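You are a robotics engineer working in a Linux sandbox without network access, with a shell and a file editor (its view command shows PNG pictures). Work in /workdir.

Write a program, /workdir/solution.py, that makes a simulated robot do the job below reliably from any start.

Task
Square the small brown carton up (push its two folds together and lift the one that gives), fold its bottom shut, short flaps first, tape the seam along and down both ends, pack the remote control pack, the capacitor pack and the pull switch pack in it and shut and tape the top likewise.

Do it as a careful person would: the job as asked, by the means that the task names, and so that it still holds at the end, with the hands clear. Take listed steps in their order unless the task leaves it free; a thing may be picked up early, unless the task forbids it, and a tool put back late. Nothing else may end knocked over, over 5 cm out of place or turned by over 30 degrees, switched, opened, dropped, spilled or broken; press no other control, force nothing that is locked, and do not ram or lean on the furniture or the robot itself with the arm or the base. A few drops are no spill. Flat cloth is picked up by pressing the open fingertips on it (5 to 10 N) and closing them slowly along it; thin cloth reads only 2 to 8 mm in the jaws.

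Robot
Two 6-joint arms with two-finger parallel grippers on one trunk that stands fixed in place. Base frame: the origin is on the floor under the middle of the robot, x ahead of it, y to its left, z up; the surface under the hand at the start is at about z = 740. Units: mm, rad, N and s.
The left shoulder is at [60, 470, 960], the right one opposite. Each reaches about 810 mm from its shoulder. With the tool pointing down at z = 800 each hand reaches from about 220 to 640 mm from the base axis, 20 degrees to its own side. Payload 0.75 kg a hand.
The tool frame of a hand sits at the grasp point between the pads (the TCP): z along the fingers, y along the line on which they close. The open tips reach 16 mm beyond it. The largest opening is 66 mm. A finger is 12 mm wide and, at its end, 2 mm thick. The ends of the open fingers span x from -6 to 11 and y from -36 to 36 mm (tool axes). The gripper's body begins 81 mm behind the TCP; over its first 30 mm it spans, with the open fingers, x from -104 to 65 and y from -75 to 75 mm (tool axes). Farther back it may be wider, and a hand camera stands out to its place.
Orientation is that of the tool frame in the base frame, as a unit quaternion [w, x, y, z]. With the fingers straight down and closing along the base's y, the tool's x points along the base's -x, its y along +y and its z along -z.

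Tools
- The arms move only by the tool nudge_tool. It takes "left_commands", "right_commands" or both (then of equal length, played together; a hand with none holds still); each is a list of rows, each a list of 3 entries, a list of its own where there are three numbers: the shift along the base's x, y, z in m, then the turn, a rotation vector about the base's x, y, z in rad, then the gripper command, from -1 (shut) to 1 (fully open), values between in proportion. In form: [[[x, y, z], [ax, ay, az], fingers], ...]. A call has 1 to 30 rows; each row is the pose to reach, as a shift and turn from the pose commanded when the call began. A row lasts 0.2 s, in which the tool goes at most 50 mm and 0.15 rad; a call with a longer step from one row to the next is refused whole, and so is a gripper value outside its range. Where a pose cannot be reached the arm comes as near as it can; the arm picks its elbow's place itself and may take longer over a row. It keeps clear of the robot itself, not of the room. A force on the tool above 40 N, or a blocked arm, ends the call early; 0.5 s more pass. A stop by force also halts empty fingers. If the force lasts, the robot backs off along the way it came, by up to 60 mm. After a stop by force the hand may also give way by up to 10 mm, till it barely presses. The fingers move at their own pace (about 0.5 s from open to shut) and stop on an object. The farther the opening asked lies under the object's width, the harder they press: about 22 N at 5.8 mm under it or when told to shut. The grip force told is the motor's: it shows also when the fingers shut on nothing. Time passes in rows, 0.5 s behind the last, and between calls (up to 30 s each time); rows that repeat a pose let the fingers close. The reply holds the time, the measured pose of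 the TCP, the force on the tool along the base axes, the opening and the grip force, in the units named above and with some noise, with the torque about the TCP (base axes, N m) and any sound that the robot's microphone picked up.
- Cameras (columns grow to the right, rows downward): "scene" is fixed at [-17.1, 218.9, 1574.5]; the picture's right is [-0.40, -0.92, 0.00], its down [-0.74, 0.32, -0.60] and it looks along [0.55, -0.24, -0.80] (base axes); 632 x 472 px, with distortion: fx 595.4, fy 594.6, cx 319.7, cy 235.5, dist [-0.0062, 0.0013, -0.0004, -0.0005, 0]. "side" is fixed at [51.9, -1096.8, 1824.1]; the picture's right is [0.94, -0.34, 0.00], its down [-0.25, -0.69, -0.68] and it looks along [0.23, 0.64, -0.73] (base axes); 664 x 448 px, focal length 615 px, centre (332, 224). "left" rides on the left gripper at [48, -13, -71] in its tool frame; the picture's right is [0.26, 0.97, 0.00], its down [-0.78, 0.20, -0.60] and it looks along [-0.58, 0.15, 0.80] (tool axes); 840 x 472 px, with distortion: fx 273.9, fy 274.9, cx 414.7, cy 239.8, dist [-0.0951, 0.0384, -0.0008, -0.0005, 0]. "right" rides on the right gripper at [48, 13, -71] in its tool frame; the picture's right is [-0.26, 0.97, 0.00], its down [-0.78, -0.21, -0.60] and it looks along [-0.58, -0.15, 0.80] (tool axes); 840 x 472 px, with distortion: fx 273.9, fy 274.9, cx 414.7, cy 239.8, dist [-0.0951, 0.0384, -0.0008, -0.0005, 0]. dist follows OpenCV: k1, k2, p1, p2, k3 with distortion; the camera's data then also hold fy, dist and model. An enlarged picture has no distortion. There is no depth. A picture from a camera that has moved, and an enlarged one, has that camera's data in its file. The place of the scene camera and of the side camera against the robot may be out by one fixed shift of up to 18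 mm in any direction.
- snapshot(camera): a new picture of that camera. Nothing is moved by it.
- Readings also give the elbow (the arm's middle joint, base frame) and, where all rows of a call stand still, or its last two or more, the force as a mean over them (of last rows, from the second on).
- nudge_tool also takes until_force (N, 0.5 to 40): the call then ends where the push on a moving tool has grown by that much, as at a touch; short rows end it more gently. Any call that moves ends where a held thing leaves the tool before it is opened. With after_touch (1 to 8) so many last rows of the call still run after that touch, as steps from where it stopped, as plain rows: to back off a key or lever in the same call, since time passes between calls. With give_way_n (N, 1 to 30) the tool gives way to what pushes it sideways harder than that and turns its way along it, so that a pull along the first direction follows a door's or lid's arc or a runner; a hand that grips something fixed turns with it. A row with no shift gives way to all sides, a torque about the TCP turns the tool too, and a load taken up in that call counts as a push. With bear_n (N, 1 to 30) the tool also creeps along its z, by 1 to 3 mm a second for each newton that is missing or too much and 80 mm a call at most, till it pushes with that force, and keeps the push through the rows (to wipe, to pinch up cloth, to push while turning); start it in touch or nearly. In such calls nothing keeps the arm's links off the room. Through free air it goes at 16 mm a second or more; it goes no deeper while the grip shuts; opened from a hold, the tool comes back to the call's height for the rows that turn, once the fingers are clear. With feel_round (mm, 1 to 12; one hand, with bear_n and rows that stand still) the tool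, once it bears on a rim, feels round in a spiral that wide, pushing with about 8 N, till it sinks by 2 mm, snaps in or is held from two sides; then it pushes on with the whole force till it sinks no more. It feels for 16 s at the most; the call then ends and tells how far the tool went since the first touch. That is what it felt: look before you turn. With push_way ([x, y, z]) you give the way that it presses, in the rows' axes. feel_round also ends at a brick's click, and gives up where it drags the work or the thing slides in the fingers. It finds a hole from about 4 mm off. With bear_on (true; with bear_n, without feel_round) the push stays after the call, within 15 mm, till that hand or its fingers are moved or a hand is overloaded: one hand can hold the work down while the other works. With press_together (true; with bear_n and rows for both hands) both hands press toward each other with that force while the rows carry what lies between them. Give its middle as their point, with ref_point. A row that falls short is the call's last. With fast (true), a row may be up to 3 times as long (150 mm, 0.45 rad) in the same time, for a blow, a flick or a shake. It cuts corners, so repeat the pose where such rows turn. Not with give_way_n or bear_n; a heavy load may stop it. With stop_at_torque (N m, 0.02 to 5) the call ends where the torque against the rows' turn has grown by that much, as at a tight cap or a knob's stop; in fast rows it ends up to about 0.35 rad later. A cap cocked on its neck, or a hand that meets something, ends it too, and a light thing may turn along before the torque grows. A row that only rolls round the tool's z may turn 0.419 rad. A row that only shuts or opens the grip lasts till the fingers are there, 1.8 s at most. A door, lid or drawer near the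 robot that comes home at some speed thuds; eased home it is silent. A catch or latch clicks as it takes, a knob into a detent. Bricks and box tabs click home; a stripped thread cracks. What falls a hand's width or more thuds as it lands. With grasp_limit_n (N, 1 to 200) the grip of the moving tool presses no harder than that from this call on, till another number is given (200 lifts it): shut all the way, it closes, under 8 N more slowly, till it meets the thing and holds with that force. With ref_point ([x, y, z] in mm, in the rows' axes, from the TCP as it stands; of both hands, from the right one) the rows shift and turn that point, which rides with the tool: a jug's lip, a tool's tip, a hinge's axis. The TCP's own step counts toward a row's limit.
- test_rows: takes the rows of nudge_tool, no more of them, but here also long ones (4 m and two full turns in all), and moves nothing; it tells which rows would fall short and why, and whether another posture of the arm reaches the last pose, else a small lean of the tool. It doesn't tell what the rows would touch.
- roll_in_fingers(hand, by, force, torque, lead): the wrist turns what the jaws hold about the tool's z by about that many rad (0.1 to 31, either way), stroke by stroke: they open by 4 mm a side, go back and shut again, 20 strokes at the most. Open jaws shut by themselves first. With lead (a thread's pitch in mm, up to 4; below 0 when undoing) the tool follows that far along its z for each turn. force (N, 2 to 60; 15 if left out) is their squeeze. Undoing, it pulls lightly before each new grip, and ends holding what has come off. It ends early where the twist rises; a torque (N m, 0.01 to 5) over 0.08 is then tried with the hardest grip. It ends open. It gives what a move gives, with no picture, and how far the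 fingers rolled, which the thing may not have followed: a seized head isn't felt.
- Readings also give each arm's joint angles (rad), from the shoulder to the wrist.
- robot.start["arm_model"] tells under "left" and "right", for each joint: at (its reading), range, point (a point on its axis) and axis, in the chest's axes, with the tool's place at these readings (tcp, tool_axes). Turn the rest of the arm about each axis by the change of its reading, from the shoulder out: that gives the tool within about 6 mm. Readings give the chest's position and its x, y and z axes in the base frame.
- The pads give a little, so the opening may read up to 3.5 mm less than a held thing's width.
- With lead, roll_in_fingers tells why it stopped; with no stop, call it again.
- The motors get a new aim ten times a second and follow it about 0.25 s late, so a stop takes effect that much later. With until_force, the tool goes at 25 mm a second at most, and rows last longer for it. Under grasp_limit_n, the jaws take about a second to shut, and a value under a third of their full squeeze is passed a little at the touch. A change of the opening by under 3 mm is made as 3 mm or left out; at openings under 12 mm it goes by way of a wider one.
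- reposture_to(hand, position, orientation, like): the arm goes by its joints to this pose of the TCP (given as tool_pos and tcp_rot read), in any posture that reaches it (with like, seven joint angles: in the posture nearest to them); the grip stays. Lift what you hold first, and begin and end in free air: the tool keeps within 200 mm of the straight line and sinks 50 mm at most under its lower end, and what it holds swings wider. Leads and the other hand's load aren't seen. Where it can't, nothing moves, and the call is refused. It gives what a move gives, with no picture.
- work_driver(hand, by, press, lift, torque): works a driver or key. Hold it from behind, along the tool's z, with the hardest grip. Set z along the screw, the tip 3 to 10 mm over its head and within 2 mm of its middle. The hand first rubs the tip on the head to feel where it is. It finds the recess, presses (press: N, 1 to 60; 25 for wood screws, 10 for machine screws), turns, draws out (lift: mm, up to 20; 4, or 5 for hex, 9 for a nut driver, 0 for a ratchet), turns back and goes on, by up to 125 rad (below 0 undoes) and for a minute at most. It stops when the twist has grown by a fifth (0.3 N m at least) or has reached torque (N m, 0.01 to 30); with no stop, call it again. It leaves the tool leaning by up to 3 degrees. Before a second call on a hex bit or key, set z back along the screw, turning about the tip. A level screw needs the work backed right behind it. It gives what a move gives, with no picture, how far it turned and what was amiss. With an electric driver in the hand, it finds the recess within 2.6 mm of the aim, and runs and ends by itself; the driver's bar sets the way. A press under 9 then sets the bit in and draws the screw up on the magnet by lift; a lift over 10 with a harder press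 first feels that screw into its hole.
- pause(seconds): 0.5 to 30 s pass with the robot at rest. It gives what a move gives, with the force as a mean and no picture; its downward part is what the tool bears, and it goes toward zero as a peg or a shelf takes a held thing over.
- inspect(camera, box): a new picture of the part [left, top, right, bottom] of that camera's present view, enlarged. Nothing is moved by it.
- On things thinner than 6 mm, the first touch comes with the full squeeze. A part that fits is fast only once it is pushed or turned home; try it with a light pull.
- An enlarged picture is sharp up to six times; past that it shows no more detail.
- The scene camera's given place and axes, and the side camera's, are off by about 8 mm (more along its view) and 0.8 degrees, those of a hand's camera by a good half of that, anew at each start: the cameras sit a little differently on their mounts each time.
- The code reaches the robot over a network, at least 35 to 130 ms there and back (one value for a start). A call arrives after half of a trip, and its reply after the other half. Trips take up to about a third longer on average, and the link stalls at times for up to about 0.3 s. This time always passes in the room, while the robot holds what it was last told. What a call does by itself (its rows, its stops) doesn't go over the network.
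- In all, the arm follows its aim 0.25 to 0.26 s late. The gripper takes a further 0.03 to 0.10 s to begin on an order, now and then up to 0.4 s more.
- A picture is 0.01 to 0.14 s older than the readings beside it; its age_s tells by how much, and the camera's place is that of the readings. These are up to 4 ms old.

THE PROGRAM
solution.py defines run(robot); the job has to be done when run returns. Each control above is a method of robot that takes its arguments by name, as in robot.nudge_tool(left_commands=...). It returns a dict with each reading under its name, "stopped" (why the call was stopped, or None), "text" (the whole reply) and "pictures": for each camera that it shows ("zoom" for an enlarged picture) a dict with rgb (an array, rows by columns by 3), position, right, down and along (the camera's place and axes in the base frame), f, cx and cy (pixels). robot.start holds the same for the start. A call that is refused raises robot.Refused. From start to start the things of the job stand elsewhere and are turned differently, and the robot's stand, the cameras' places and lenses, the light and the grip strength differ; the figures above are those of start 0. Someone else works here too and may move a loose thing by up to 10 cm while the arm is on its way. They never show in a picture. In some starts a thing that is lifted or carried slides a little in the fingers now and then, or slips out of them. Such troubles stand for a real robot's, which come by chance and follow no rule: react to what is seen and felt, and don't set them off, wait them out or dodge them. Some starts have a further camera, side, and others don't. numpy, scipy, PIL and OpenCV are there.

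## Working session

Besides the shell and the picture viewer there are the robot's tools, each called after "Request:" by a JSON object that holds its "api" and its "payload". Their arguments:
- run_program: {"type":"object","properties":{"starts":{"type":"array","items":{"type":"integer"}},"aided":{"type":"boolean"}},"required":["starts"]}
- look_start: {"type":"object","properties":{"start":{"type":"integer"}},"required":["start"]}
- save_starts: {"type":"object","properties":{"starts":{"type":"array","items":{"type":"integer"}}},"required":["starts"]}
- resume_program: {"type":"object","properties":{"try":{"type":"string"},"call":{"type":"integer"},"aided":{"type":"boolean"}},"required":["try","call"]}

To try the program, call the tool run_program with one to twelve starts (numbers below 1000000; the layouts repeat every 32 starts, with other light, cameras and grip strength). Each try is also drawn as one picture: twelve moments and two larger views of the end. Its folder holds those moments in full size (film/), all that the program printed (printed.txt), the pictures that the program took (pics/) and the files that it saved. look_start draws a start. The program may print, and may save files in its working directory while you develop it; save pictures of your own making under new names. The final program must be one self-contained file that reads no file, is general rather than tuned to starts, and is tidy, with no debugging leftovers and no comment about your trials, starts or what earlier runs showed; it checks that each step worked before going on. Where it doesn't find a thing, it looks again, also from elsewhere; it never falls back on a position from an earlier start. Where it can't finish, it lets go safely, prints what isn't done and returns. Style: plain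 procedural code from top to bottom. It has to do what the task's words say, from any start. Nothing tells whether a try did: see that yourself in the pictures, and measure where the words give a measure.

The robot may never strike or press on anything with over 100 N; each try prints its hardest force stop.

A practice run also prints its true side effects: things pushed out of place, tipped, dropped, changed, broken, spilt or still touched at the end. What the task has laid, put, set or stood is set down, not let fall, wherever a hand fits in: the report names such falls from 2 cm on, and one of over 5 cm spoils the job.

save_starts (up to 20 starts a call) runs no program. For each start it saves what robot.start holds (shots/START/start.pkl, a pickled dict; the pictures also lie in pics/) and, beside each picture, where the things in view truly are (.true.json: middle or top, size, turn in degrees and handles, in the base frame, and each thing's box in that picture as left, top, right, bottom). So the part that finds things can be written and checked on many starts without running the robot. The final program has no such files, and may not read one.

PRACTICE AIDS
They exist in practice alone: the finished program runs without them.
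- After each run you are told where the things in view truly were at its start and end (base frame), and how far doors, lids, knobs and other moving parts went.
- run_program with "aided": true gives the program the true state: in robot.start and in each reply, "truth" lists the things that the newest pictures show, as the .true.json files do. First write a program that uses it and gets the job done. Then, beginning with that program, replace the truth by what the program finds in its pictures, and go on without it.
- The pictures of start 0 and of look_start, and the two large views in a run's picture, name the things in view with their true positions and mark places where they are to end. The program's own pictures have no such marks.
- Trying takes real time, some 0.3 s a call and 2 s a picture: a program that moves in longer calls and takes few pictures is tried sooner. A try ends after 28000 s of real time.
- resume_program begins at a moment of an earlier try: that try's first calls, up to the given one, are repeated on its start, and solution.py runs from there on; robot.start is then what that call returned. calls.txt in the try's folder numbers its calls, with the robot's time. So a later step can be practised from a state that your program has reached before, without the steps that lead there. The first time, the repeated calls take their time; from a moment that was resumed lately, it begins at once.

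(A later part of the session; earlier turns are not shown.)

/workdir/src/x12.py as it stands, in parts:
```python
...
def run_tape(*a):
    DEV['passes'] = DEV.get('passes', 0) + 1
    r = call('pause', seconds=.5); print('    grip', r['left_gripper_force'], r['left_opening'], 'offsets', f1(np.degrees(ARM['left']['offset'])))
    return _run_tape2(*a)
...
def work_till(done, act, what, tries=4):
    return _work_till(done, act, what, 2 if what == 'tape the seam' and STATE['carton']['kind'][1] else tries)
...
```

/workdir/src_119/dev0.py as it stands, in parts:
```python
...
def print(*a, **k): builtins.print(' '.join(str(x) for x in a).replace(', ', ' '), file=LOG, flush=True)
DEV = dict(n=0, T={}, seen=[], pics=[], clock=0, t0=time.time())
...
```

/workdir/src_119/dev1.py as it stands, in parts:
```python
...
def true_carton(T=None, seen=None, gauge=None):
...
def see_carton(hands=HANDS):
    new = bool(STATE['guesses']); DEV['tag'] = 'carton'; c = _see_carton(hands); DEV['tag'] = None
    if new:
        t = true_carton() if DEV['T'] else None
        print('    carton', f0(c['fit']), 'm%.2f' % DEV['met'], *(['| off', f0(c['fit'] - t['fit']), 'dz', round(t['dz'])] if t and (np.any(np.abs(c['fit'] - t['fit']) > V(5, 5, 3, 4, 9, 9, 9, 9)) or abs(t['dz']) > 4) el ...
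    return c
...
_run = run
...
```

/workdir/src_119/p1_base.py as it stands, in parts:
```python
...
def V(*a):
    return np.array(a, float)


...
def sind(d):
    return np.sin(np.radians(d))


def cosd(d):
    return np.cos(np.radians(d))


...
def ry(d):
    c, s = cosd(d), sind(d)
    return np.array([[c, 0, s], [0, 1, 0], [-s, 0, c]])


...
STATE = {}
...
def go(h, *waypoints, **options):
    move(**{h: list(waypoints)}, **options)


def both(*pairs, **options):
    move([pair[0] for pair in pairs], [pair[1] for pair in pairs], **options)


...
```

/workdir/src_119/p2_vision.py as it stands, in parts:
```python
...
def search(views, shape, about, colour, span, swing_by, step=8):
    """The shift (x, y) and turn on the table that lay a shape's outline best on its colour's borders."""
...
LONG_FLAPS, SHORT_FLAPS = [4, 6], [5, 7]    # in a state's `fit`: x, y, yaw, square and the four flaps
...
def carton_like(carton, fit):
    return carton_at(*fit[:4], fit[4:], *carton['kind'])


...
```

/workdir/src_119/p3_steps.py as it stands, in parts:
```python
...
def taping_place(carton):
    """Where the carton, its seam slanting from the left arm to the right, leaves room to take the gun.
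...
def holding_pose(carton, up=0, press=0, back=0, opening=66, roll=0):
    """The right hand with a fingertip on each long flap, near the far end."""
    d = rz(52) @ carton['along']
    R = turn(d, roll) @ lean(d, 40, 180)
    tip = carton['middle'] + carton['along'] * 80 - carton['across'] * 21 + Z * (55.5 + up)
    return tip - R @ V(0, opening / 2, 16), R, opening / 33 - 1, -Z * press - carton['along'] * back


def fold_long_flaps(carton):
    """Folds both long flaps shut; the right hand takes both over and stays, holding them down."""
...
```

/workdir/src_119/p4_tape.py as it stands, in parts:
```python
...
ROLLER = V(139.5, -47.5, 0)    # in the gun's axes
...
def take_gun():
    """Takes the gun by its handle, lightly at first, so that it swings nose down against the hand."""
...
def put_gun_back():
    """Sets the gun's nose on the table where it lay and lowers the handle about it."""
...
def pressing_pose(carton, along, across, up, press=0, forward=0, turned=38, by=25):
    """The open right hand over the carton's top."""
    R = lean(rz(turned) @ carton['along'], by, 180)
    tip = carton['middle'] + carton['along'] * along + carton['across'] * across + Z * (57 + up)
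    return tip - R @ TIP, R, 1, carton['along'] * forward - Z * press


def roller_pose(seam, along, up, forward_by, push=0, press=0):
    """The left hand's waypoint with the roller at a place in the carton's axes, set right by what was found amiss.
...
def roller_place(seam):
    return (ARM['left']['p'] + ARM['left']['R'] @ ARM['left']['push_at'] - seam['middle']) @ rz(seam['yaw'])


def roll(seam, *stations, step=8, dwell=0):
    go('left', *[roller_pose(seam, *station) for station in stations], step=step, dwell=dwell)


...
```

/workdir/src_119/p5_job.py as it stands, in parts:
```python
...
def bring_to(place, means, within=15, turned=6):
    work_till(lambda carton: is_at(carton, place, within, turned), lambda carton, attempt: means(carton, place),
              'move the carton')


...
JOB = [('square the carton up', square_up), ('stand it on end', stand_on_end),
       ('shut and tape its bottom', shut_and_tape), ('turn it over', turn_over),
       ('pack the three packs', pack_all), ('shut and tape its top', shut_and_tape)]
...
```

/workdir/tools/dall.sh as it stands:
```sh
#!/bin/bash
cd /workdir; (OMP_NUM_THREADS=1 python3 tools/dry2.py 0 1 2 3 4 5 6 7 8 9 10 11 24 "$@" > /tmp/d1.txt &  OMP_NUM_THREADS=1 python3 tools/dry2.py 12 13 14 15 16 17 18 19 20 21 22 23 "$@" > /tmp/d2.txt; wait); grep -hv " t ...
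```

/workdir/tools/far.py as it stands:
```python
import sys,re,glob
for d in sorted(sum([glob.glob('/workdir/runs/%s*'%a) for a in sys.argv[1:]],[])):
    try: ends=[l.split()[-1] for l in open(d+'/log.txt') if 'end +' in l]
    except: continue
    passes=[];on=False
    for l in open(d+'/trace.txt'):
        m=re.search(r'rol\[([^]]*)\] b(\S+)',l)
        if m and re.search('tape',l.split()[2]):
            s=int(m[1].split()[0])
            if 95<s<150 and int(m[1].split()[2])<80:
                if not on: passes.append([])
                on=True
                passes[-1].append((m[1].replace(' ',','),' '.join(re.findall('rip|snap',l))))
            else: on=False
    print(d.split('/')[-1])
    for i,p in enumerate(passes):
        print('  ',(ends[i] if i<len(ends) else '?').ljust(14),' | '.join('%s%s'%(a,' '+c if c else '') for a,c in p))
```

```bash
cd /workdir; cat /tmp/dall.txt | cut -c1-160 | head -40; python tools/far.py 120; for s in 172 171 42 204; do echo == $s; grep -E "gun|grip|end|seam|While|Stop|run_tape" runs/120_start$s/log.txt | grep -v "take_gun\|put_gun"; done
```

```text
slide_flat:195 < square_up:65                stand 4@6
slide_flat:196 < square_up:65                stand 4@6
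feel_table:225 < open_carton:246             tab 7@4
feel_table:227 < open_carton:246             tab -1@2 things 8@9
open_carton:247 < square_up:66               tab -3@4 things 8@9
open_carton:251 < square_up:66               tab -2@5
open_carton:252 < square_up:66               tab -3@4 things 8@9
open_carton:256 < square_up:66               tab -3@8 things 7@9
open_carton:259 < square_up:66               tab 3@5
open_carton:265 < square_up:66               tab 3@4
take_gun:84 < tape:91                        tab 7@0 things 10@0
take_gun:86 < tape:91                        tab 7@0 things 10@0
tape_along:289 < run_tape:331                gap 24@2
tape_far_end:313 < run_tape:332              llim 2@0 things -3@7
tape_far_end:318 < run_tape:332              things 7@7
grip_pack:421 < pack:514                     tab 4@11 things 10@2
grip_pack:425 < pack:514                     tab 4@11 things 10@2

slide_flat:192 < square_up:65                rD 17@20
slide_flat:195 < square_up:65                rD 17@20
slide_flat:196 < square_up:65                rD 17@20
feel_table:225 < open_carton:246             tab 7@15
feel_table:227 < open_carton:246             tab -1@18 things 10@15
open_carton:247 < square_up:66               tab -3@19 things 8@15
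open_carton:251 < square_up:66               tab -2@23
open_carton:252 < square_up:66               tab -3@19 things 8@15
open_carton:256 < square_up:66               tab -3@19 things 7@15
open_carton:259 < square_up:66               tab 3@19
open_carton:265 < square_up:66               tab 3@19
see_carton:89 < shut_and_tape:95             CART 15@23
take_gun:84 < tape:91                        tab 7@12 things 10@21
take_gun:86 < tape:91                        tab 7@12 things 10@21
tape_along:289 < run_tape:331                gap 24@15
tape_far_end:313 < run_tape:332              llim 2@12
grip_pack:421 < pack:514                     tab 4@17 rD 17@20 rlim 3@20 things -0@18
grip_pack:425 < pack:514                     tab 4@18 rD 17@20 rlim 3@20 things -0@18
pack:516 < pack_it:127                       rD 17@20 things 10@18
120_start171
   ############.. 101,4,69 rip rip | 105,0,67 | 120,1,63 | 122,0,61 | 127,0,56 | 135,-1,45 | 127,-2,44 | 127,-1,27 rip | 127,-2,19 | 127,-4,12 rip | 124,-1,11 | 123,-3,11 | 127,-4,11 snap
   ############.. 98,-5,68 rip | 102,-5,70 | 109,-6,68 | 121,-4,63 | 127,-6,54 | 134,-4,44 | 128,-3,41 rip | 126,-5,34 rip | 128,-6,21 | 126,-8,10 | 124,-4,10 rip | 125,-5,10 snap
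   ############## 98,-6,69 | 105,-7,69 | 120,-6,63 | 124,-6,58 | 131,-7,43 | 127,-7,44 rip | 127,-8,31 rip | 127,-10,21 | 127,-11,8 rip | 126,-7,6 snap rip snap rip
   ############## 100,-6,68 rip | 103,-6,67 | 110,-6,67 | 121,-5,61 | 129,-6,44 | 127,-6,43 | 128,-8,32 rip | 127,-8,22 | 128,-9,9 rip | 125,-5,9 snap rip snap rip
120_start172
   .............. 97,12,69 | 99,10,70 rip | 107,11,68 | 116,10,66 | 125,9,59 | 131,10,35 | 136,10,31 | 129,14,30 | 129,20,17 | 131,43,-6 | 133,59,-18 | 132,61,1 snap
   .............. 97,6,70 | 100,7,70 rip | 106,7,68 | 120,5,62 | 133,15,36 | 140,18,30 | 131,20,29 | 132,42,3 | 133,57,-10 | 133,61,-18 | 132,64,4 | 136,64,9 snap | 143,-5,74 | 144,-4,74
   .............. 100,17,69 rip | 104,15,70 | 119,18,62 | 122,17,61 | 131,17,41 | 137,18,37 | 128,19,40 | 128,22,24 | 129,29,11 | 130,43,-7 | 130,60,8 | 134,59,12 snap
   ###########... 98,8,69 | 102,8,68 rip | 110,9,68 | 127,6,47 | 132,5,39 | 128,5,38 rip | 128,5,28 rip | 128,5,18 | 127,3,8 rip | 128,15,1 | 129,16,5 snap
   ........###### 99,12,67 rip | 101,13,67 | 108,11,69 | 122,10,60 | 127,9,47 | 134,10,37 | 127,9,39 | 128,19,21 | 130,40,-1 | 131,56,-18 | 131,57,-4 snap
   ........###### 97,5,69 | 98,4,69 rip | 104,4,69 | 115,5,67 | 126,3,45 | 133,3,37 | 127,2,37 | 127,9,23 | 129,28,-2 | 130,35,-16 | 129,47,-4 snap
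120_start204
   ###########... 103,-3,68 | 108,-1,68 | 122,0,62 | 129,-3,44 | 134,-3,41 | 127,-2,38 rip | 127,-3,30 rip | 127,-4,19 | 127,-4,7 rip | 126,11,-3 | 129,9,0 snap
   ############## 96,2,69 rip | 104,1,69 | 109,1,69 | 127,-1,50 | 134,-2,44 | 127,-2,42 rip | 126,-2,30 rip | 126,-2,20 | 127,-3,9 rip | 124,0,2 snap rip
120_start42
   ############.. 98,-1,68 rip | 106,-4,69 | 116,-2,65 | 127,-6,50 | 132,-5,42 | 127,-7,41 rip | 127,-8,31 rip | 127,-9,21 | 126,-12,11 rip | 124,-6,1 | 125,-7,2 snap
   ############## 96,-3,68 rip | 105,-2,67 | 110,-2,68 | 127,-4,53 | 133,-7,43 | 128,-7,40 rip | 127,-5,28 rip | 127,-8,21 | 127,-9,8 rip | 125,-4,0 snap rip
== 172
    gun 48 [-57 -17 -10] off [4 0 -5]
    grip 22.9 21.8 offsets [0.2 -0.2 -0.2 -0.4 -0.4 2.4]
08 run_tape call 166 t 331 0
    gun 48 [-51 -17 -17] off [1 3 4]
    seam 11
    end + ..............
    end - ###...........
    gun 48 [-56 -17 -11] off [2 -1 -4]
    grip 22.2 21.8 offsets [0.2 -0.2 -0.2 -0.4 -0.4 2.4]
12 run_tape call 243 t 481 -4
    gun 48 [-52 -17 -17] off [2 2 3]
    seam 11
    end + ..............
    end - ###########...
    gun 48 [-55 -17 -11] off [2 -2 -1]
    grip 23.1 21.8 offsets [0.2 -0.2 -0.2 -0.4 -0.4 2.4]
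16 run_tape call 320 t 634 4
    gun 48 [-57 -17 -12] off [5 2 -3]
    seam 11
    end + ..............
    end - ###########...
    gun 48 [-53 -17 -10] off [2 -1 1]
    grip 23.3 21.8 offsets [0.2 -0.2 -0.2 -0.4 -0.4 2.4]
20 run_tape call 397 t 785 0
    gun 48 [-53 -17 -11] off [5 1 -2]
    seam 11
    end + ###########...
    end - ###########...
    gun 48 [-56 -17 -12] off [2 -2 -5]
    grip 22.9 21.8 offsets [0.2 -0.2 -0.2 -0.4 -0.4 2.4]
29 run_tape call 551 t 1102 0
    gun 47 [-56 -17 -12] off [5 -1 -3]
    seam 9
    end + ........######
    end - ##############
    gun 48 [-52 -17 -16] off [-2 1 1]
    grip 22.3 21.8 offsets [0.2 -0.2 -0.2 -0.4 -0.4 2.4]
33 run_tape call 627 t 1251 -4
    gun 48 [-56 -17 -13] off [4 -2 -3]
    seam 9
    end + ........######
    end - ##############
Stopped: could not tape the seam. Not done: shut and tape its top.
== 171
    gun 48 [-51 -17 -16] off [0 0 6]
    grip 32.8 21.7 offsets [-0.4 0.2 -0.3 1.0 -0.6 -0.7]
08 run_tape call 168 t 328 0
    gun 48 [-54 -17 -13] off [3 1 -1]
    seam 7
    end + ############..
    end - ###########...
    gun 48 [-55 -17 -15] off [1 1 0]
    grip 32.7 21.7 offsets [-0.4 0.2 -0.3 1.0 -0.6 -0.7]
13 run_tape call 255 t 496 -4
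    gun 48 [-57 -17 -13] off [1 0 2]
    seam 10
    end + ############..
    end - ############..
    gun 48 [-51 -17 -10] off [3 -2 2]
    grip 32.3 21.7 offsets [-0.4 0.2 -0.3 1.0 -0.6 -0.7]
22 run_tape call 410 t 810 0
    gun 48 [-47 -17 -16] off [0 2 8]
    seam 8
    end + ##############
    end - ##############
    gun 48 [-52 -17 -12] off [3 -1 -1]
    grip 32.3 21.7 offsets [-0.4 0.2 -0.3 1.0 -0.6 -0.7]
26 run_tape call 487 t 958 -4
    gun 48 [-52 -17 -13] off [3 2 2]
    seam 10
    end + ##############
    end - ##############
== 42
    gun 48 [-46 -17 -15] off [-4 1 4]
    grip 20.1 21.8 offsets [-0.2 0.1 -0.3 1.3 0.0 3.4]
08 run_tape call 167 t 320 0
    gun 48 [-51 -17 -12] off [2 -2 1]
    seam 11
    end + ############..
    end - ############..
    gun 48 [-46 -17 -13] off [-2 1 6]
    grip 19.7 21.8 offsets [-0.2 0.1 -0.3 1.3 0.0 3.4]
17 run_tape call 325 t 630 0
    gun 48 [-49 -17 -12] off [1 -2 5]
    seam 11
    end + ##############
    end - ##############
== 204
    gun 48 [-49 -17 -14] off [-1 1 3]
    grip 20.5 21.8 offsets [0.5 0.2 -0.5 -0.4 -0.5 2.8]
08 run_tape call 168 t 337 0
    gun 48 [-48 -17 -13] off [3 1 2]
    seam 11
    end + ###########...
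    end - ###########...
    gun 48 [-47 -17 -12] off [-3 -1 5]
    grip 20.8 21.8 offsets [0.5 0.2 -0.5 -0.4 -0.5 2.8]
17 run_tape call 323 t 660 0
    gun 48 [-48 -17 -12] off [2 -1 3]
    seam 9
    end + ##############
    end - ##############
```

```bash
cd /workdir; grep -E "survey|carton \[" runs/120_start172/log.txt | head -30; awk '$1>=166 && $1<=215' runs/120_start172/trace.txt | sed -E 's/ r\[[^]]*\] F\[[^]]*\] w[0-9]+//; s/ c\[([^ ]* [^ ]* [^ ]*)[^]]*\]/ c[\1]/' | cut -c1-190; python tools/lat2.py 120 -v
```

```text
survey [398 61 74] gauge [4.0 0.9 -0.3] edge 192.0 [1 1 1 0] [1 1 1 0] [2 0 1 0] [1 1 0 0]
    carton [342 43 90 2 1 1 -1 1] m0.94
    carton [345 -34 90 92 -1 0 -6 -3] m0.89
    carton [350 -33 91 88 0 0 1 -1] m0.90
    carton [332 20 41 88 -1 -2 0 -3] m0.90
    carton [331 20 41 87 0 83 0 83] m0.91
    carton [331 21 40 90 84 90 91 90] m0.83
    carton [330 25 40 90 89 90 87 90] m0.86
    carton [331 23 40 90 91 90 89 90] m0.78
    carton [330 25 39 90 90 90 87 90] m0.81
    carton [331 23 39 90 91 90 89 90] m0.78
    carton [331 25 40 90 89 90 87 90] m0.87
    carton [332 24 39 90 91 90 89 90] m0.77
    carton [331 25 40 90 89 90 88 90] m0.82
    carton [348 -2 89 90 87 90 87 90] m0.90
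    carton [346 -3 89 90 90 90 90 90] m0.93
    carton [343 -2 89 89 1 -1 0 -1] m0.89
    carton [353 1 41 89 -2 -2 1 -2] m0.87
    carton [353 0 41 89 0 82 1 84] m0.93
    carton [352 0 42 90 90 90 89 90] m0.96
    carton [354 1 42 90 87 90 87 90] m0.96
    carton [354 1 42 90 86 90 85 90] m0.87
    carton [355 3 42 90 87 90 87 90] m0.96
167 335 run_tape+7 l[201 -92 1132] F[0 -1 -2] w22 c[333 21 39] z866 rol[-153 12 76] b47 pry-1.2 mod[-154 7 68] aim[248 196 34]
169 337 tape_near_en+6 l[207 -104 1065] F[0 -1 -2] w22 c[333 21 39] z866 rol[-147 0 9] b47 pry-1.2 mod[-146 1 8] aim[-152 16 71]
170 338 tape_near_en+7 l[208 -103 1061] F[0 -2 -1] w22 c[333 21 39] z866 rol[-143 -2 5] b47 pry-0.7 mod[-144 1 5] aim[-146 1 6]
171 339 tape_near_en+10 l[225 -91 1056] F[-2 -13 -3] w22 c[333 21 39] z866 rol[-130 -3 -1] b47 pry-4.4 mod[-120 1 0] aim[-146 1 6]
172 342 tape_near_en+12 l[233 -83 1102] F[-2 -4 -8] w23 c[333 21 39] z866 rol[-130 3 43] b46 pry-8.1 mod[-108 0 46] aim[-127 1 6] rip
173 344 tape_near_en+14 l[237 -78 1140] F[-2 9 -9] w22 c[332 23 39] z866 rol[-102 -4 82] b47 pry-2.2 mod[-99 -2 84] aim[-120 2 50] rip
174 346 tape_along+2 l[263 -52 1127] F[1 -7 7] w22 c[332 23 39] z866 rol[-84 3 67] b46 pry-2.3 mod[-80 1 68] aim[-119 4 82] rip
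175 349 tape_along+7 c[332 23 39] z866 rol[-81 3 67] b46 pry-1.6 mod[-80 1 68] aim[-86 3 66]
176 356 tape_along+8 l[438 91 1118] F[-5 2 2] w22 c[332 23 39] z866 rol[63 3 68] b45 pry-3.1 mod[69 0 67] aim[-86 2 66] rip rip rip rip
177 357 tape_along+8 l[454 104 1113] F[-5 1 2] w22 c[332 23 39] z866 rol[71 4 68] b45 pry-3.8 mod[78 0 66] aim[62 3 65] rip
178 361 tape_along+9 c[331 23 39] z866 rol[72 3 68] b45 pry-3.6 mod[79 -1 67] aim[74 2 66]
179 367 tape_far_end+10 l[560 194 970] F[-5 1 -1] w23 c[331 23 39] z866 rol[97 12 69] b43 pry-6.1 mod[99 1 54] aim[74 2 66]
180 369 tape_far_end+13 l[565 194 963] F[-7 0 3] w23 c[331 23 39] z866 rol[99 10 70] b44 pry-6.9 mod[101 0 52] aim[91 0 64] rip
181 370 tape_far_end+13 l[570 198 964] F[-7 1 0] w23 c[331 23 39] z866 rol[107 11 68] b43 pry-6.5 mod[108 -1 52] aim[103 0 54]
182 371 tape_far_end+13 l[577 206 963] F[-8 2 0] w23 c[331 23 39] z866 rol[116 10 66] b44 pry-6.2 mod[118 0 50] aim[109 -1 54]
183 373 tape_far_end+13 l[582 210 963] F[-8 1 -1] w22 c[331 23 39] z866 rol[125 9 59] b44 pry-4.7 mod[125 -1 49] aim[115 -1 54]
184 374 tape_far_end+13 l[584 210 960] F[-9 0 -2] w22 c[331 23 39] z866 rol[131 10 35] b42 pry0.6 mod[127 -1 43] aim[121 -1 54]
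185 375 tape_far_end+16 l[588 213 956] F[-9 1 -2] w22 c[331 23 39] z866 rol[136 10 31] b42 pry0.8 mod[133 -2 39] aim[127 -1 54]
186 376 tape_far_end+18 l[584 206 953] F[-9 1 -2] w22 c[331 23 39] z866 rol[129 14 30] b41 pry1.1 mod[125 0 39] aim[132 -1 48]
187 378 tape_far_end+18 l[581 205 943] F[9 1 -6] w22 c[331 24 39] z866 rol[129 20 17] b38 pry2.5 mod[121 -2 31] aim[133 -2 45]
188 379 tape_far_end+18 l[576 198 930] F[4 3 -2] w23 c[331 24 39] z866 rol[131 43 -6] b29 pry4.7 mod[112 -2 18] aim[124 -2 36]
189 381 tape_far_end+18 l[570 194 920] F[4 2 -2] w23 c[331 24 39] z866 rol[133 59 -18] b23 pry5.4 mod[105 -3 9] aim[121 -2 24]
190 385 tape_far_end+23 l[524 154 1011] F[7 -1 -6] w24 c[331 24 39] z866 rol[132 61 1] b22 pry7.6 mod[89 -2 15] aim[112 -3 12] snap
191 387 run_tape+12 l[516 151 1128] F[-8 3 -7] w23 c[331 24 39] z866 rol[174 14 74] b40 pry3.9 mod[156 -5 80] aim[104 -4 16]
192 388 run_tape+13 c[331 25 39] z866 rol[174 14 74] b40 pry3.8 mod[155 -4 80] aim[154 -3 80]
193 390 run_tape+14 l[519 200 1181] F[-5 1 -7] w22 c[331 25 39] z866 rol[203 46 128] b42 pry3.2 mod[188 34 134] aim[154 -3 80]
194 391 put_gun_back+11 l[517 201 1192] F[-8 2 -10] w22 c[331 25 39] z866 rol[203 47 138] b42 pry3.6 mod[187 34 145] aim[185 35 140]
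195 394 put_gun_back+12 l[387 248 1200] F[5 -5 0] w22 c[331 25 39] z866 rol[197 178 141] b46 pry2.3 mod[190 171 143] aim[185 35 145]
196 395 put_gun_back+13 l[417 301 1119] F[5 -4 -2] w22 c[331 25 39] z866 rol[255 201 60] b46 pry2.5 mod[247 194 62] aim[191 173 145]
197 401 put_gun_back+14 l[449 365 954] F[-6 1 -6] w22 c[331 25 39] z866 rol[418 87 -41] b46 pry2.9 mod[420 97 -40] aim[246 193 64]
198 403 put_gun_back+15 l[447 366 903] F[1 -1 -2] w22 c[331 25 39] z866 rol[418 89 -92] b46 pry2.8 mod[419 99 -91] aim[419 97 -40]
199 405 put_gun_back+17 l[412 358 853] F[6 -1 -4] w22 c[331 25 39] z866 rol[408 94 -98] b29 pry2.1 mod[273 207 -13] aim[306 189 38]
200 409 put_gun_back+19 l[378 352 764] F[-1 1 15] w22 c[331 25 39] z866 rol[395 110 -97] b0 pry-0.1 mod[243 224 -102] aim[273 207 -12]
201 412 put_gun_back+20 l[378 352 764] F[-2 -1 0] w50 c[331 25 39] z866 rol[395 110 -97] b0 pry-0.2 mod[243 224 -102] aim[243 223 -104]
202 413 put_gun_back+23 l[379 350 912] F[0 0 -3] w50 c[331 25 39] z866
212 426 fold_long_fl+15 l[457 216 993] F[-5 1 -1] w0 c[331 25 39] z866
213 429 fold_long_fl+15 l[378 105 1028] F[6 -4 1] w0 c[331 25 39] z866
214 430 fold_long_fl+15 c[331 25 39] z866
215 433 fold_long_fl+15 c[331 25 39] z866
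stations: near low, near high, over corner, top -80, top 70, top 100, far high, far low
bottom 8
 true [1.2 1.8 0.4 1.9 2.5 5.8 3.3 9.2] sd [ 2.1  3.3  3.6  3.2  3.1  5.4  7.9 18.2]
 model [ 1.1  0.8 -0.5  1.  -0.2  0.  -1.7 -3.6] sd [0.9 1.3 1.4 1.6 1.6 1.2 1.5 2.1]
 true-model [ 0.1  1.   0.9  0.9  2.8  5.8  5.  12.9] sd [ 2.4  2.5  2.6  1.9  2.   4.2  6.6 16.5]
 min [ -3.  -4.  -4.  -2.  -4.  -1.  -7. -12.] max [ 4.  5.  6.  8.  6. 13. 15. 46.]
top 6
 true [ 1.3  2.  -1.8  0.8  0.3  2.7 -0.3  7.3] sd [ 5.4  5.3  3.3  5.3  4.   6.2  6.3 20.6]
 model [ 1.5  1.   0.   0.5 -0.8  0.7 -0.8 -2.7] sd [1.  1.5 0.8 1.5 1.8 2.1 2.2 2.7]
 true-model [-0.2  1.  -1.8  0.3  1.2  2.   0.5 10. ] sd [ 5.4  5.4  3.2  4.3  3.   4.7  4.7 17.9]
 min [ -5  -5  -8  -6  -5  -6  -7 -11] max [10 10  2  8  6 12  9 40]
120_start171 B [ 0  1  2  2  0  4 -2 -2]
120_start171 B [ 0  2 -3 -2  2 -1  1 -4]
120_start171 T [ -3  -2  -8  -6  -5  -6  -7 -11]
120_start171 T [ 0  1 -1  2 -1 -2 -2 -5]
120_start172 B [-3  3 -4  3  3 12 14 20]
120_start172 B [ 3.  5.  6.  4.  4. 10. nan 46.]
120_start172 B [ 3  5  5  8  6 13 15 25]
120_start172 B [4 5 2 3 6 8 5 5]
120_start172 T [ 7 10  2  8  6 12  9 40]
120_start172 T [10  8  1  7  5  9  7 32]
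120_start204 B [ 2 -4 -2 -1  3  0 -3 -4]
120_start204 T [-5 -5 -4 -3  0  3 -2 -3]
120_start42 B [  1  -3  -3  -2  -4   0  -7 -12]
120_start42 T [-1  0 -1 -3 -3  0 -7 -9]
```

```bash
cd /workdir; cat > tools/far2.py <<'E'
import sys,re,glob
for d in sorted(sum([glob.glob('/workdir/runs/%s*'%a) for a in sys.argv[1:]],[])):
    ends=[l.split()[-1] for l in open(d+'/log.txt') if 'end +' in l]
    passes=[];on=False;prev=None
    for l in open(d+'/trace.txt'):
        m=re.search(r'rol\[([^]]*)\] b(\S+) pry(\S+) mod\[([^]]*)\]',l)
        if not m: continue
        item='%s b%s p%.0f m%s%s'%(m[1].replace(' ',','),m[2],float(m[3]),m[4].split()[1],' '+''.join(w[0].upper() for w in re.findall('rip|snap',l)))
        if 'tape_far' in l.split()[2]:
            if not on: passes.append([prev])
            on=True; passes[-1].append(item)
        else: on=False
        prev=item
    print(d.split('/')[-1])
    for i,p in enumerate(passes): print('  ',(ends[i] if i<len(ends) else '?').ljust(14),'| '.join(p))
E
python tools/far2.py 120; grep -n "def taped_points" -A32 src/p2_vision.py
```

```text
120_start171
   ############.. 86,0,67 b47 p-1 m0 | 101,4,69 b46 p-2 m0 RR| 105,0,67 b47 p-2 m-2 | 120,1,63 b46 p-2 m-2 | 122,0,61 b47 p-2 m-3 | 127,0,56 b47 p-1 m-3 | 135,-1,45 b47 p-1 m-3 | 127,-2,44 b46 p-1 m-4 | 127,-1,27 b46 p-0 m-4 R| 127,-2,19 b47 p-0 m-4 | 127,-4,12 b47 p-0 m-6 R| 124,-1,11 b46 p1 m-5 | 123,-3,11 b47 p2 m-5 | 127,-4,11 b46 p3 m-7 S
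   ############.. 82,-6,68 b47 p-2 m-6 | 98,-5,68 b47 p-3 m-5 R| 102,-5,70 b47 p-3 m-5 | 109,-6,68 b47 p-3 m-5 | 121,-4,63 b47 p-3 m-6 | 127,-6,54 b47 p-1 m-5 | 134,-4,44 b47 p-1 m-4 | 128,-3,41 b47 p-1 m-5 R| 126,-5,34 b47 p-1 m-6 R| 128,-6,21 b47 p-0 m-7 | 126,-8,10 b47 p-1 m-9 | 124,-4,10 b46 p1 m-7 R| 125,-5,10 b46 p2 m-6 S
   ############## 79,-6,68 b47 p-1 m-1 | 94,-6,68 b48 p-2 m0 R| 98,-6,69 b47 p-3 m-1 | 105,-7,69 b48 p-3 m-1 | 120,-6,63 b48 p-2 m0 | 124,-6,58 b48 p-2 m0 | 131,-7,43 b48 p-1 m-1 | 127,-7,44 b48 p-1 m-1 R| 127,-8,31 b48 p-1 m-1 R| 127,-10,21 b48 p-1 m-3 | 127,-11,8 b48 p-0 m-4 R| 126,-7,6 b47 p1 m-1 SRSR
   ############## 84,-7,67 b48 p-1 m-7 | 100,-6,68 b47 p-2 m-5 R| 103,-6,67 b47 p-2 m-5 | 110,-6,67 b47 p-2 m-6 | 121,-5,61 b48 p-2 m-5 | 129,-6,44 b47 p-1 m-6 | 127,-6,43 b47 p-1 m-6 | 128,-8,32 b48 p-0 m-6 R| 127,-8,22 b48 p-1 m-7 | 128,-9,9 b48 p0 m-8 R| 125,-5,9 b47 p1 m-5 SRSR
120_start172
   .............. 72,3,68 b45 p-4 m-1 | 97,12,69 b43 p-6 m1 | 99,10,70 b44 p-7 m0 R| 107,11,68 b43 p-6 m-1 | 116,10,66 b44 p-6 m0 | 125,9,59 b44 p-5 m-1 | 131,10,35 b42 p1 m-1 | 136,10,31 b42 p1 m-2 | 129,14,30 b41 p1 m0 | 129,20,17 b38 p2 m-2 | 131,43,-6 b29 p5 m-2 | 133,59,-18 b23 p5 m-3 | 132,61,1 b22 p8 m-2 S
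   .............. 73,1,68 b45 p-4 m-4 | 97,6,70 b44 p-6 m-3 | 100,7,70 b44 p-7 m-5 R| 106,7,68 b44 p-6 m-5 | 120,5,62 b44 p-5 m-4 | 133,15,36 b40 p1 m-4 | 140,18,30 b38 p1 m-6 | 131,20,29 b38 p1 m-6 | 132,42,3 b29 p4 m-5 | 133,57,-10 b23 p5 m-6 | 133,61,-18 b21 p5 m-8 | 132,64,4 b20 p7 m-7 | 136,64,9 b19 p9 m-9 S
   .............. 83,10,68 b46 p-2 m4 | 100,17,69 b45 p-5 m6 R| 104,15,70 b45 p-6 m5 | 119,18,62 b44 p-4 m4 | 122,17,61 b44 p-4 m4 | 131,17,41 b44 p-0 m4 | 137,18,37 b44 p-0 m5 | 128,19,40 b43 p-1 m4 | 128,22,24 b42 p1 m3 | 129,29,11 b39 p2 m2 | 130,43,-7 b34 p3 m2 | 130,60,8 b27 p6 m2 | 134,59,12 b26 p8 m-1 S
   ###########... 82,5,68 b46 p-1 m1 | 98,8,69 b46 p-5 m0 | 102,8,68 b46 p-4 m0 R| 110,9,68 b45 p-4 m-1 | 127,6,47 b47 p-1 m1 | 132,5,39 b47 p-1 m1 | 128,5,38 b46 p-0 m-1 R| 128,5,28 b46 p-0 m-1 R| 128,5,18 b46 p0 m-2 | 127,3,8 b46 p-0 m-3 R| 128,15,1 b41 p6 m-2 | 129,16,5 b40 p7 m-4 S
   ........###### 82,7,67 b47 p-2 m1 | 99,12,67 b45 p-4 m3 R| 101,13,67 b45 p-4 m3 | 108,11,69 b45 p-5 m2 | 122,10,60 b46 p-3 m2 | 127,9,47 b46 p-1 m2 | 134,10,37 b46 p-0 m2 | 127,9,39 b45 p-0 m1 | 128,19,21 b42 p3 m1 | 130,40,-1 b34 p5 m2 | 131,56,-18 b28 p7 m1 | 131,57,-4 b27 p9 m1 S
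   ........###### 78,1,68 b47 p-2 m-3 | 97,5,69 b46 p-5 m0 | 98,4,69 b46 p-6 m-1 R| 104,4,69 b46 p-6 m-1 | 115,5,67 b46 p-6 m-1 | 126,3,45 b47 p-1 m-1 | 133,3,37 b46 p-0 m-2 | 127,2,37 b46 p1 m-2 | 127,9,23 b44 p1 m-2 | 129,28,-2 b36 p5 m-4 | 130,35,-16 b33 p6 m-4 | 129,47,-4 b30 p8 m-2 S
120_start204
   ###########... 73,2,68 b46 p-3 m-1 | 92,0,69 b46 p-5 m-2 | 95,-1,67 b47 p-5 m-2 R| 103,-3,68 b47 p-6 m-3 | 108,-1,68 b46 p-6 m-2 | 122,0,62 b46 p-4 m-2 | 129,-3,44 b47 p-1 m-3 | 134,-3,41 b46 p-0 m-3 | 127,-2,38 b46 p0 m-1 R| 127,-3,30 b46 p-0 m-4 R| 127,-4,19 b46 p0 m-6 | 127,-4,7 b46 p0 m-6 R| 126,11,-3 b41 p7 m-3 | 129,9,0 b41 p8 m-4 S
   ############## 79,-1,67 b47 p-2 m-2 | 94,3,69 b46 p-4 m0 | 96,2,69 b46 p-5 m-1 R| 104,1,69 b46 p-4 m-2 | 109,1,69 b46 p-4 m-1 | 127,-1,50 b47 p-1 m0 | 134,-2,44 b46 p-1 m-2 | 127,-2,42 b46 p-1 m-3 R| 126,-2,30 b46 p-0 m-2 R| 126,-2,20 b46 p0 m-3 | 127,-3,9 b46 p0 m-4 R| 124,0,2 b46 p5 m-1 SR
120_start42
   ############.. 78,-3,68 b47 p-1 m-3 | 95,0,67 b47 p-4 m-1 | 98,-1,68 b47 p-4 m-1 R| 106,-4,69 b47 p-4 m-2 | 116,-2,65 b47 p-4 m-2 | 127,-6,50 b48 p-1 m-2 | 132,-5,42 b48 p-1 m-2 | 127,-7,41 b48 p-0 m-3 R| 127,-8,31 b48 p-0 m-5 R| 127,-9,21 b48 p-0 m-5 | 126,-12,11 b48 p-0 m-7 R| 124,-6,1 b47 p5 m-5 | 125,-7,2 b47 p6 m-6 S
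   ############## 78,-2,67 b47 p-2 m-3 | 94,0,69 b47 p-4 m-2 | 96,-3,68 b47 p-4 m-3 R| 105,-2,67 b47 p-3 m-3 | 110,-2,68 b47 p-4 m-3 | 127,-4,53 b48 p-1 m-2 | 133,-7,43 b48 p-1 m-3 | 128,-7,40 b48 p0 m-3 R| 127,-5,28 b48 p-0 m-3 R| 127,-8,21 b48 p0 m-5 | 127,-9,8 b48 p0 m-6 R| 125,-4,0 b47 p6 m-3 SR
499:def taped_points(views, carton, points):
500-    """At which of these points of the shut carton's middle line a view shows the tape."""
501-    across = points[:, None] + V(-6, 6, -54, 54)[:, None] * carton['across']
502-    tones = np.array([sample(feature(view, BROWN), project(view, across)) for view in views])
503-    return np.any(tones[..., :2].min(2) - np.fmin(tones[..., 2], tones[..., 3]) > .25, 0)
504-
505-
506-def table_edge(views):
507-    """The x at which the table begins, before the robot; its edge may run a little aslant."""
508-    lines, ys = grid(np.arange(120, 330, 3), np.linspace(-.12, .12, 13)), np.linspace(-300, 300, 13)
509-    points = (lines[:, :1] + lines[:, 1:] * ys)[..., None] * X + ys[:, None] * Y + TABLE * Z
510-    light = np.array([[sample(feature(view, LIGHT), project(view, points + X * d)) for view in views] for d in (-3, 3)])
511-    x, slant = lines[np.nansum(np.tanh(light[1] - light[0]), (0, 2)).argmax()]
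512-    return x + 150 * abs(slant)
513-
514-
515-# ---------------------------------------------------------------- calibration
516-# The cameras sit loosely and the joints read falsely by some degrees. The open fingers show where a
517-# hand camera sits; the flat carton, seen from several sides, shows the joints' offsets.
518-
519-OFFSET_SPREAD = np.radians([.8, .4, .5, 2, 1, 2])
520-
521-
522-def finger_outline(view, shape):
523-    """The straight outer, inner and end edges of the open fingers, as pieces in tool axes."""
524-    outer, inner = np.linspace(3, 35, 6)[:, None], np.linspace(4, 50, 7)[:, None]
525-    edges = ((V(8, 36.2, 16) + outer * V(.204, .42, -1), -X), (V(-1.6, 33, 16) + inner * V(-.36, .098, -1), Y),
526-             (np.array([(6.5, 33, 16.2), (0, 33, 16.2)]), Y - Z))
527-    local = np.array([np.array([a, b, (a + b) / 2 + inward]) * (1, sign, 1)
528-                      for sign in (-1, 1) for points, inward in edges for a, b in zip(points, points[1:])])
529-    return np.zeros(len(local), int), local, np.ones(len(local), bool)
530-
531-
```

```bash
cd /workdir; cat > src/x13.py <<'E'
def gun_pose(roller, way, forward_by):
    middle, axes = STATE['gun']
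    nose, axle = -Z * cosd(forward_by) - way * sind(forward_by), np.cross(Z, way)
    gun = np.column_stack([nose, np.cross(axle, nose), axle]) @ ry(np.interp(forward_by, (15, 45), (0, DEV.get('twist', 0))))
    R = gun @ axes.T
    return roller - gun @ ROLLER - R @ middle, R
def tape_far_end(seam):
    def against(up, forward_by, push, press=0, step=4):
        seam['amiss'][0] = roller_place(seam)[0] - 125
        both((roller_pose(seam, 125, up, forward_by, -push, press), pressing_pose(seam, -80, -20, 0, 20, .8 * push)),
             step=step, dwell=1)
    level = 81
    if DEV['late']:
        roll(seam, (98, 66, 40, 2, 6), dwell=1)
        roll(seam, (96, 66, 45, 0, 3), (96, 64, level, 0, 3), dwell=1)
    else:
        roll(seam, (84, 66, 50, 2, 6), (92, 64, level, 2, 5), dwell=1)
    top = roller_place(seam)[2]
    for along in range(104, 141, 6):
        roll(seam, (along, top, level, 0, 4.5 if along < 108 and not DEV['late'] else 3), step=4, dwell=1)
        if roller_place(seam)[2] < top - 6:
            break
    roll(seam, (roller_place(seam)[0] + 5, 48, level, 0, 2), step=4, dwell=1)
    for up, push in ((45, 3), (36, 4.5), (24, 5), (12, 5)):
        against(up, level, push, 1.5)
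        seam['amiss'][1] -= .4
    STATE['heard'] = ''
    for forward_by in (55, 44, 38, 32, 26):
        if 'snap' not in STATE['heard']:
            against(16, forward_by, 5, step=8)
def main(robot):
    def tests():
        place = taping_place(see_carton())
        bring_to(place, drag, 10, 3.5)
        work_till(lambda carton: carton['fit'][SHORT_FLAPS].min() > 77, fold_short_flaps, 'fold the short flaps')
        carton = see_carton()
        fold_long_flaps(carton)
        shut = see_carton(['left'])
        take_gun()
        for i, (twist, late) in enumerate(((8, 0), (8, 1), (12, 1), (4, 1), (0, 1), (0, 0))):
            DEV.update(twist=twist, late=late); print('TEST twist', twist, 'late', late)
            if i:
                go('right', holding_pose(shut, 60)); go('right', holding_pose(shut, 5), holding_pose(shut, 0, 20), step=15)
                t = true_carton(); shut = carton = carton_like(shut, np.r_[t['fit'][:3] + keep, shut['fit'][3:]])
            else: keep = shut['fit'][:3] - true_carton()['fit'][:3]
            try: run_tape(shut, carton, 0)
            except RuntimeError as e: print('trouble', e); break
            go('left', gun_pose(V(370, 280, shut['middle'][2] + 145), Y, 0), by_joints=True)
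        put_gun_back()
    del JOB[2:]
    JOB.append(('tests', tests))
    _run(robot)
E
tools/b.sh src/dev1.py src/x13.py; sed -n 1,200p tools/dry2.py | head -90
```

```text
ok
"""dry run of src/p*.py over the layouts: worst reach / clearances per call site"""
import sys, traceback, collections
exec(open('/workdir/tools/env2.py').read()); exec(open('/workdir/tools/body.py').read())
HP = {}
def body(h, a, w, tips=True):
    p, R, J, pts = forward(h, a); k = (h, round(w), tips)
    if k not in HP: HP[k] = handpts(h, w, tips)
    P = [p + HP[k] @ R.T, tube(pts[2], pts[3], 36), tube(pts[0], pts[2], 42)]
    if h == 'left' and 'gun' in STATE: P.append(p + (STATE['gun'][0] + GUNPTS @ STATE['gun'][1].T) @ R.T)
    return np.vstack(P)
WORST = collections.OrderedDict(); CUR = {}
def site():
    f = sys._getframe(2); out = []
    while f:
        n = f.f_code.co_filename
        if 'src/p' in n and 'p1_' not in n and f.f_code.co_name not in ('look_from', 'approach', 'work_till', '<lambda>', '<listcomp>', 'bring_to', 'run', 'roll', 'against'): out.append('%s:%d' % (f.f_code.co_name, f.f_lineno))
        f = f.f_back
    return ' < '.join(out[:2])
def note(s, k, v):
    w = WORST.setdefault(s, {})
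    if k not in w or v < w[k][0]: w[k] = (v, CUR['s'])
def check(s, seqs, free):
    n = len(next(iter(seqs.values()))); others = obstacles(GUN if 'gun' in STATE or 'take_gun:5' in s else CUR.get('pack') if s.startswith('grip_pack:') else None) + [CUR['leaf']]
    cart = (STATE['guesses'] or [STATE['carton']])[0]['shape']
    for i in sorted(set(np.linspace(0, n-1, min(n, 12 if free else 7)).astype(int))):
        A = {h: seqs[h][i] if h in seqs else ARM[h]['aim'] for h in HANDS}
        P = {h: body(h, A[h], ARM[h]['opening']) for h in HANDS}
        note(s, 'gap', gap(P['left'][::2], P['right'][::2]))
        for h in seqs:
            q = P[h]; a = A[h]; p, R, J, pts = forward(h, a); st = q[(q[:, 0] < 174) & (abs(q[:, 1]) < 330)]
            if not s.startswith('put_gun_back'): note(s, 'tab', q[:, 2].min() - 740)
            if len(st): note(s, 'stand', st[:, 2].min() - 833)
            if pts[3][0] < 200 and abs(pts[3][1]) < 380: note(s, 'wristz', pts[3][2] - 935)
            note(s, h[0] + 'D', 600 - norm(pts[3] - pts[0]))
            if not free: note(s, h[0] + 'J5', abs(np.degrees(a[4])))
            note(s, h[0] + 'lim', np.degrees(min((a - JOINT_MIN)[[0,1,3,4,5]].min(), (JOINT_MAX - a).min())))
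            low = q[q[:, 2] < 1020]
            if len(low):
                if 'why' in pat and any(x in s for x in pat):
                    for nm, sh in [('cart', cart)] + [('thing%d' % j, o) for j, o in enumerate(others)]:
                        for b in range(len(sh[0])):
                            out = np.abs((low - sh[0][b]) @ sh[1][b]) - sh[2][b]; dd = norm(out.clip(0), axis=1) + out.max(1).clip(None, 0); j = dd.argmin()
                            if dd[j] < 4: print(CUR['s'], s, CUR.get('pack'), h, 'row', i, nm, b, 'd %.1f' % dd[j], 'tool', ((low[j] - p) @ R).round(), 'at', low[j].round(), 'carton', STATE['carton']['fit'][:3].round())
                note(s, 'things', clearance(low, others)); note(s, 'CART' if free else 'cart', clearance(low, [cart]))
def land(h, a, **k):
    set_aim(h, a, **k); ARM[h].update(read=a, p=ARM[h]['aim_p'], R=ARM[h]['aim_R'])
def play(rows, **o):
    s = site(); check(s, {h: [r[0] for r in rows[h]] for h in rows}, False); CUR['t'] += .2*len(next(iter(rows.values()))) + .8
    for h in rows:
        a, g, push = rows[h][-1]; land(h, a, grip=g, push=push); ARM[h]['opening'] = 33*(g+1)
        if g == -1 and ('take_gun' in s or 'gun' in STATE and h == 'left'): ARM[h]['opening'] = 18
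        if g == -1 and s.startswith('grip_pack:'): ARM[h]['opening'] = 49
    if 'tape_' in s or 'against' in s: STATE['heard'] += 'rip' + (' snap' if 'gun' in STATE and CUR.setdefault('rt', 0) > 17 else ''); CUR['rt'] = CUR.get('rt', 0) + 1
    else: CUR['rt'] = 0
def reposture(h, a, trail):
    a0 = ARM[h].get('aim', a)
    if 'carton' in STATE: check(site(), {h: [a0 + (a - a0)*u for u in np.linspace(0, 1, 12)]}, True)
    CUR['t'] += 1.5 + np.abs(a - a0).max()
    land(h, a, command=tool(h, a), trail=trail, trim=np.zeros(6), push=O); return {'stopped': None}
def wait(t): CUR['t'] += t
def snapshot(h): CUR['t'] += .3; CUR['pics'] += 1; return None
DX = V(*eval(os.environ.get('DX', '0,0,0')))
def fit_carton(views, guesses):
    g = guesses[0]
    if CUR.pop('dragged', 0) and g['yaw'] < 60: g = altered(g, slice(3), g['fit'][:3] + DX)
    return g, 1
_drag = drag
def drag(c, place):
    _drag(c, place); CUR['dragged'] = 1
    if place[2] < 60: CUR['log'] += ' T%s' % place.round().astype(int)
def fit_gun(views, guess, *a): return STATE['things'][GUN]
fit_fallen_gun = fit_gun
def fit_pack(name, views, guess, *a): return STATE['things'][name]
def back_off(): raise
def see_gun_in_hand(): carry_gun(*gun_in_hand(48, V(-51, -17, -12.5)))
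def taped_points(views, carton, points): return np.ones(len(points), bool)
def shows_pack(*a): return True
_look_from = look_from
def look_from(*a):
    r = _look_from(*a)
    if not r: print('no look', CUR['s'], sys._getframe(1).f_code.co_name, a[0], a[1].round(), a[2].round())
    return r
_pack = pack
def pack(name, carton): CUR['log'] += ' %s%s' % (carton['fit'][:2].round().astype(int), np.round(best_grasp(name, STATE["things"][name], carton)[0])) + '%s%d/%d/%d/%d' % (best_grasp(name, STATE["things"][name], carton)[1][0], *best_grasp(name, STATE["things"][name], carton)[2:]); CUR['pack'] = name; _pack(name, carton)
_view_of = view_of
def survey():
    d, T = CUR['shot']; th = {GUN: T.get('red tape gun', shot(25)[1]['red tape gun'] if CUR['s'] > 23 else dict(centre=[410, 380], yaw=10)), **{n: T[n] for n in PACKS}}
    STATE.update(carton=carton_at(*flat_truth(T), 2), guesses=[], edge=CUR['edge'], things={n: V(*t['centre'][:2], t['yaw'], *[0] * (1 + (n == GUN))) for n, t in th.items()})
    L = [t for n, t in T.items() if 'leaflet' in n or 'easel' in n]
    CUR['leaf'] = (V(*(L[0]['centre'] if L else (STATE['things']['remote control pack'][0] + 175, STATE['things']['remote control pack'][1] + 70, 873)))[None], (rz(L[0]['yaw'] + 90 if L else 0) @ ry(36))[None], V(3, 210, 164)[None])
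```

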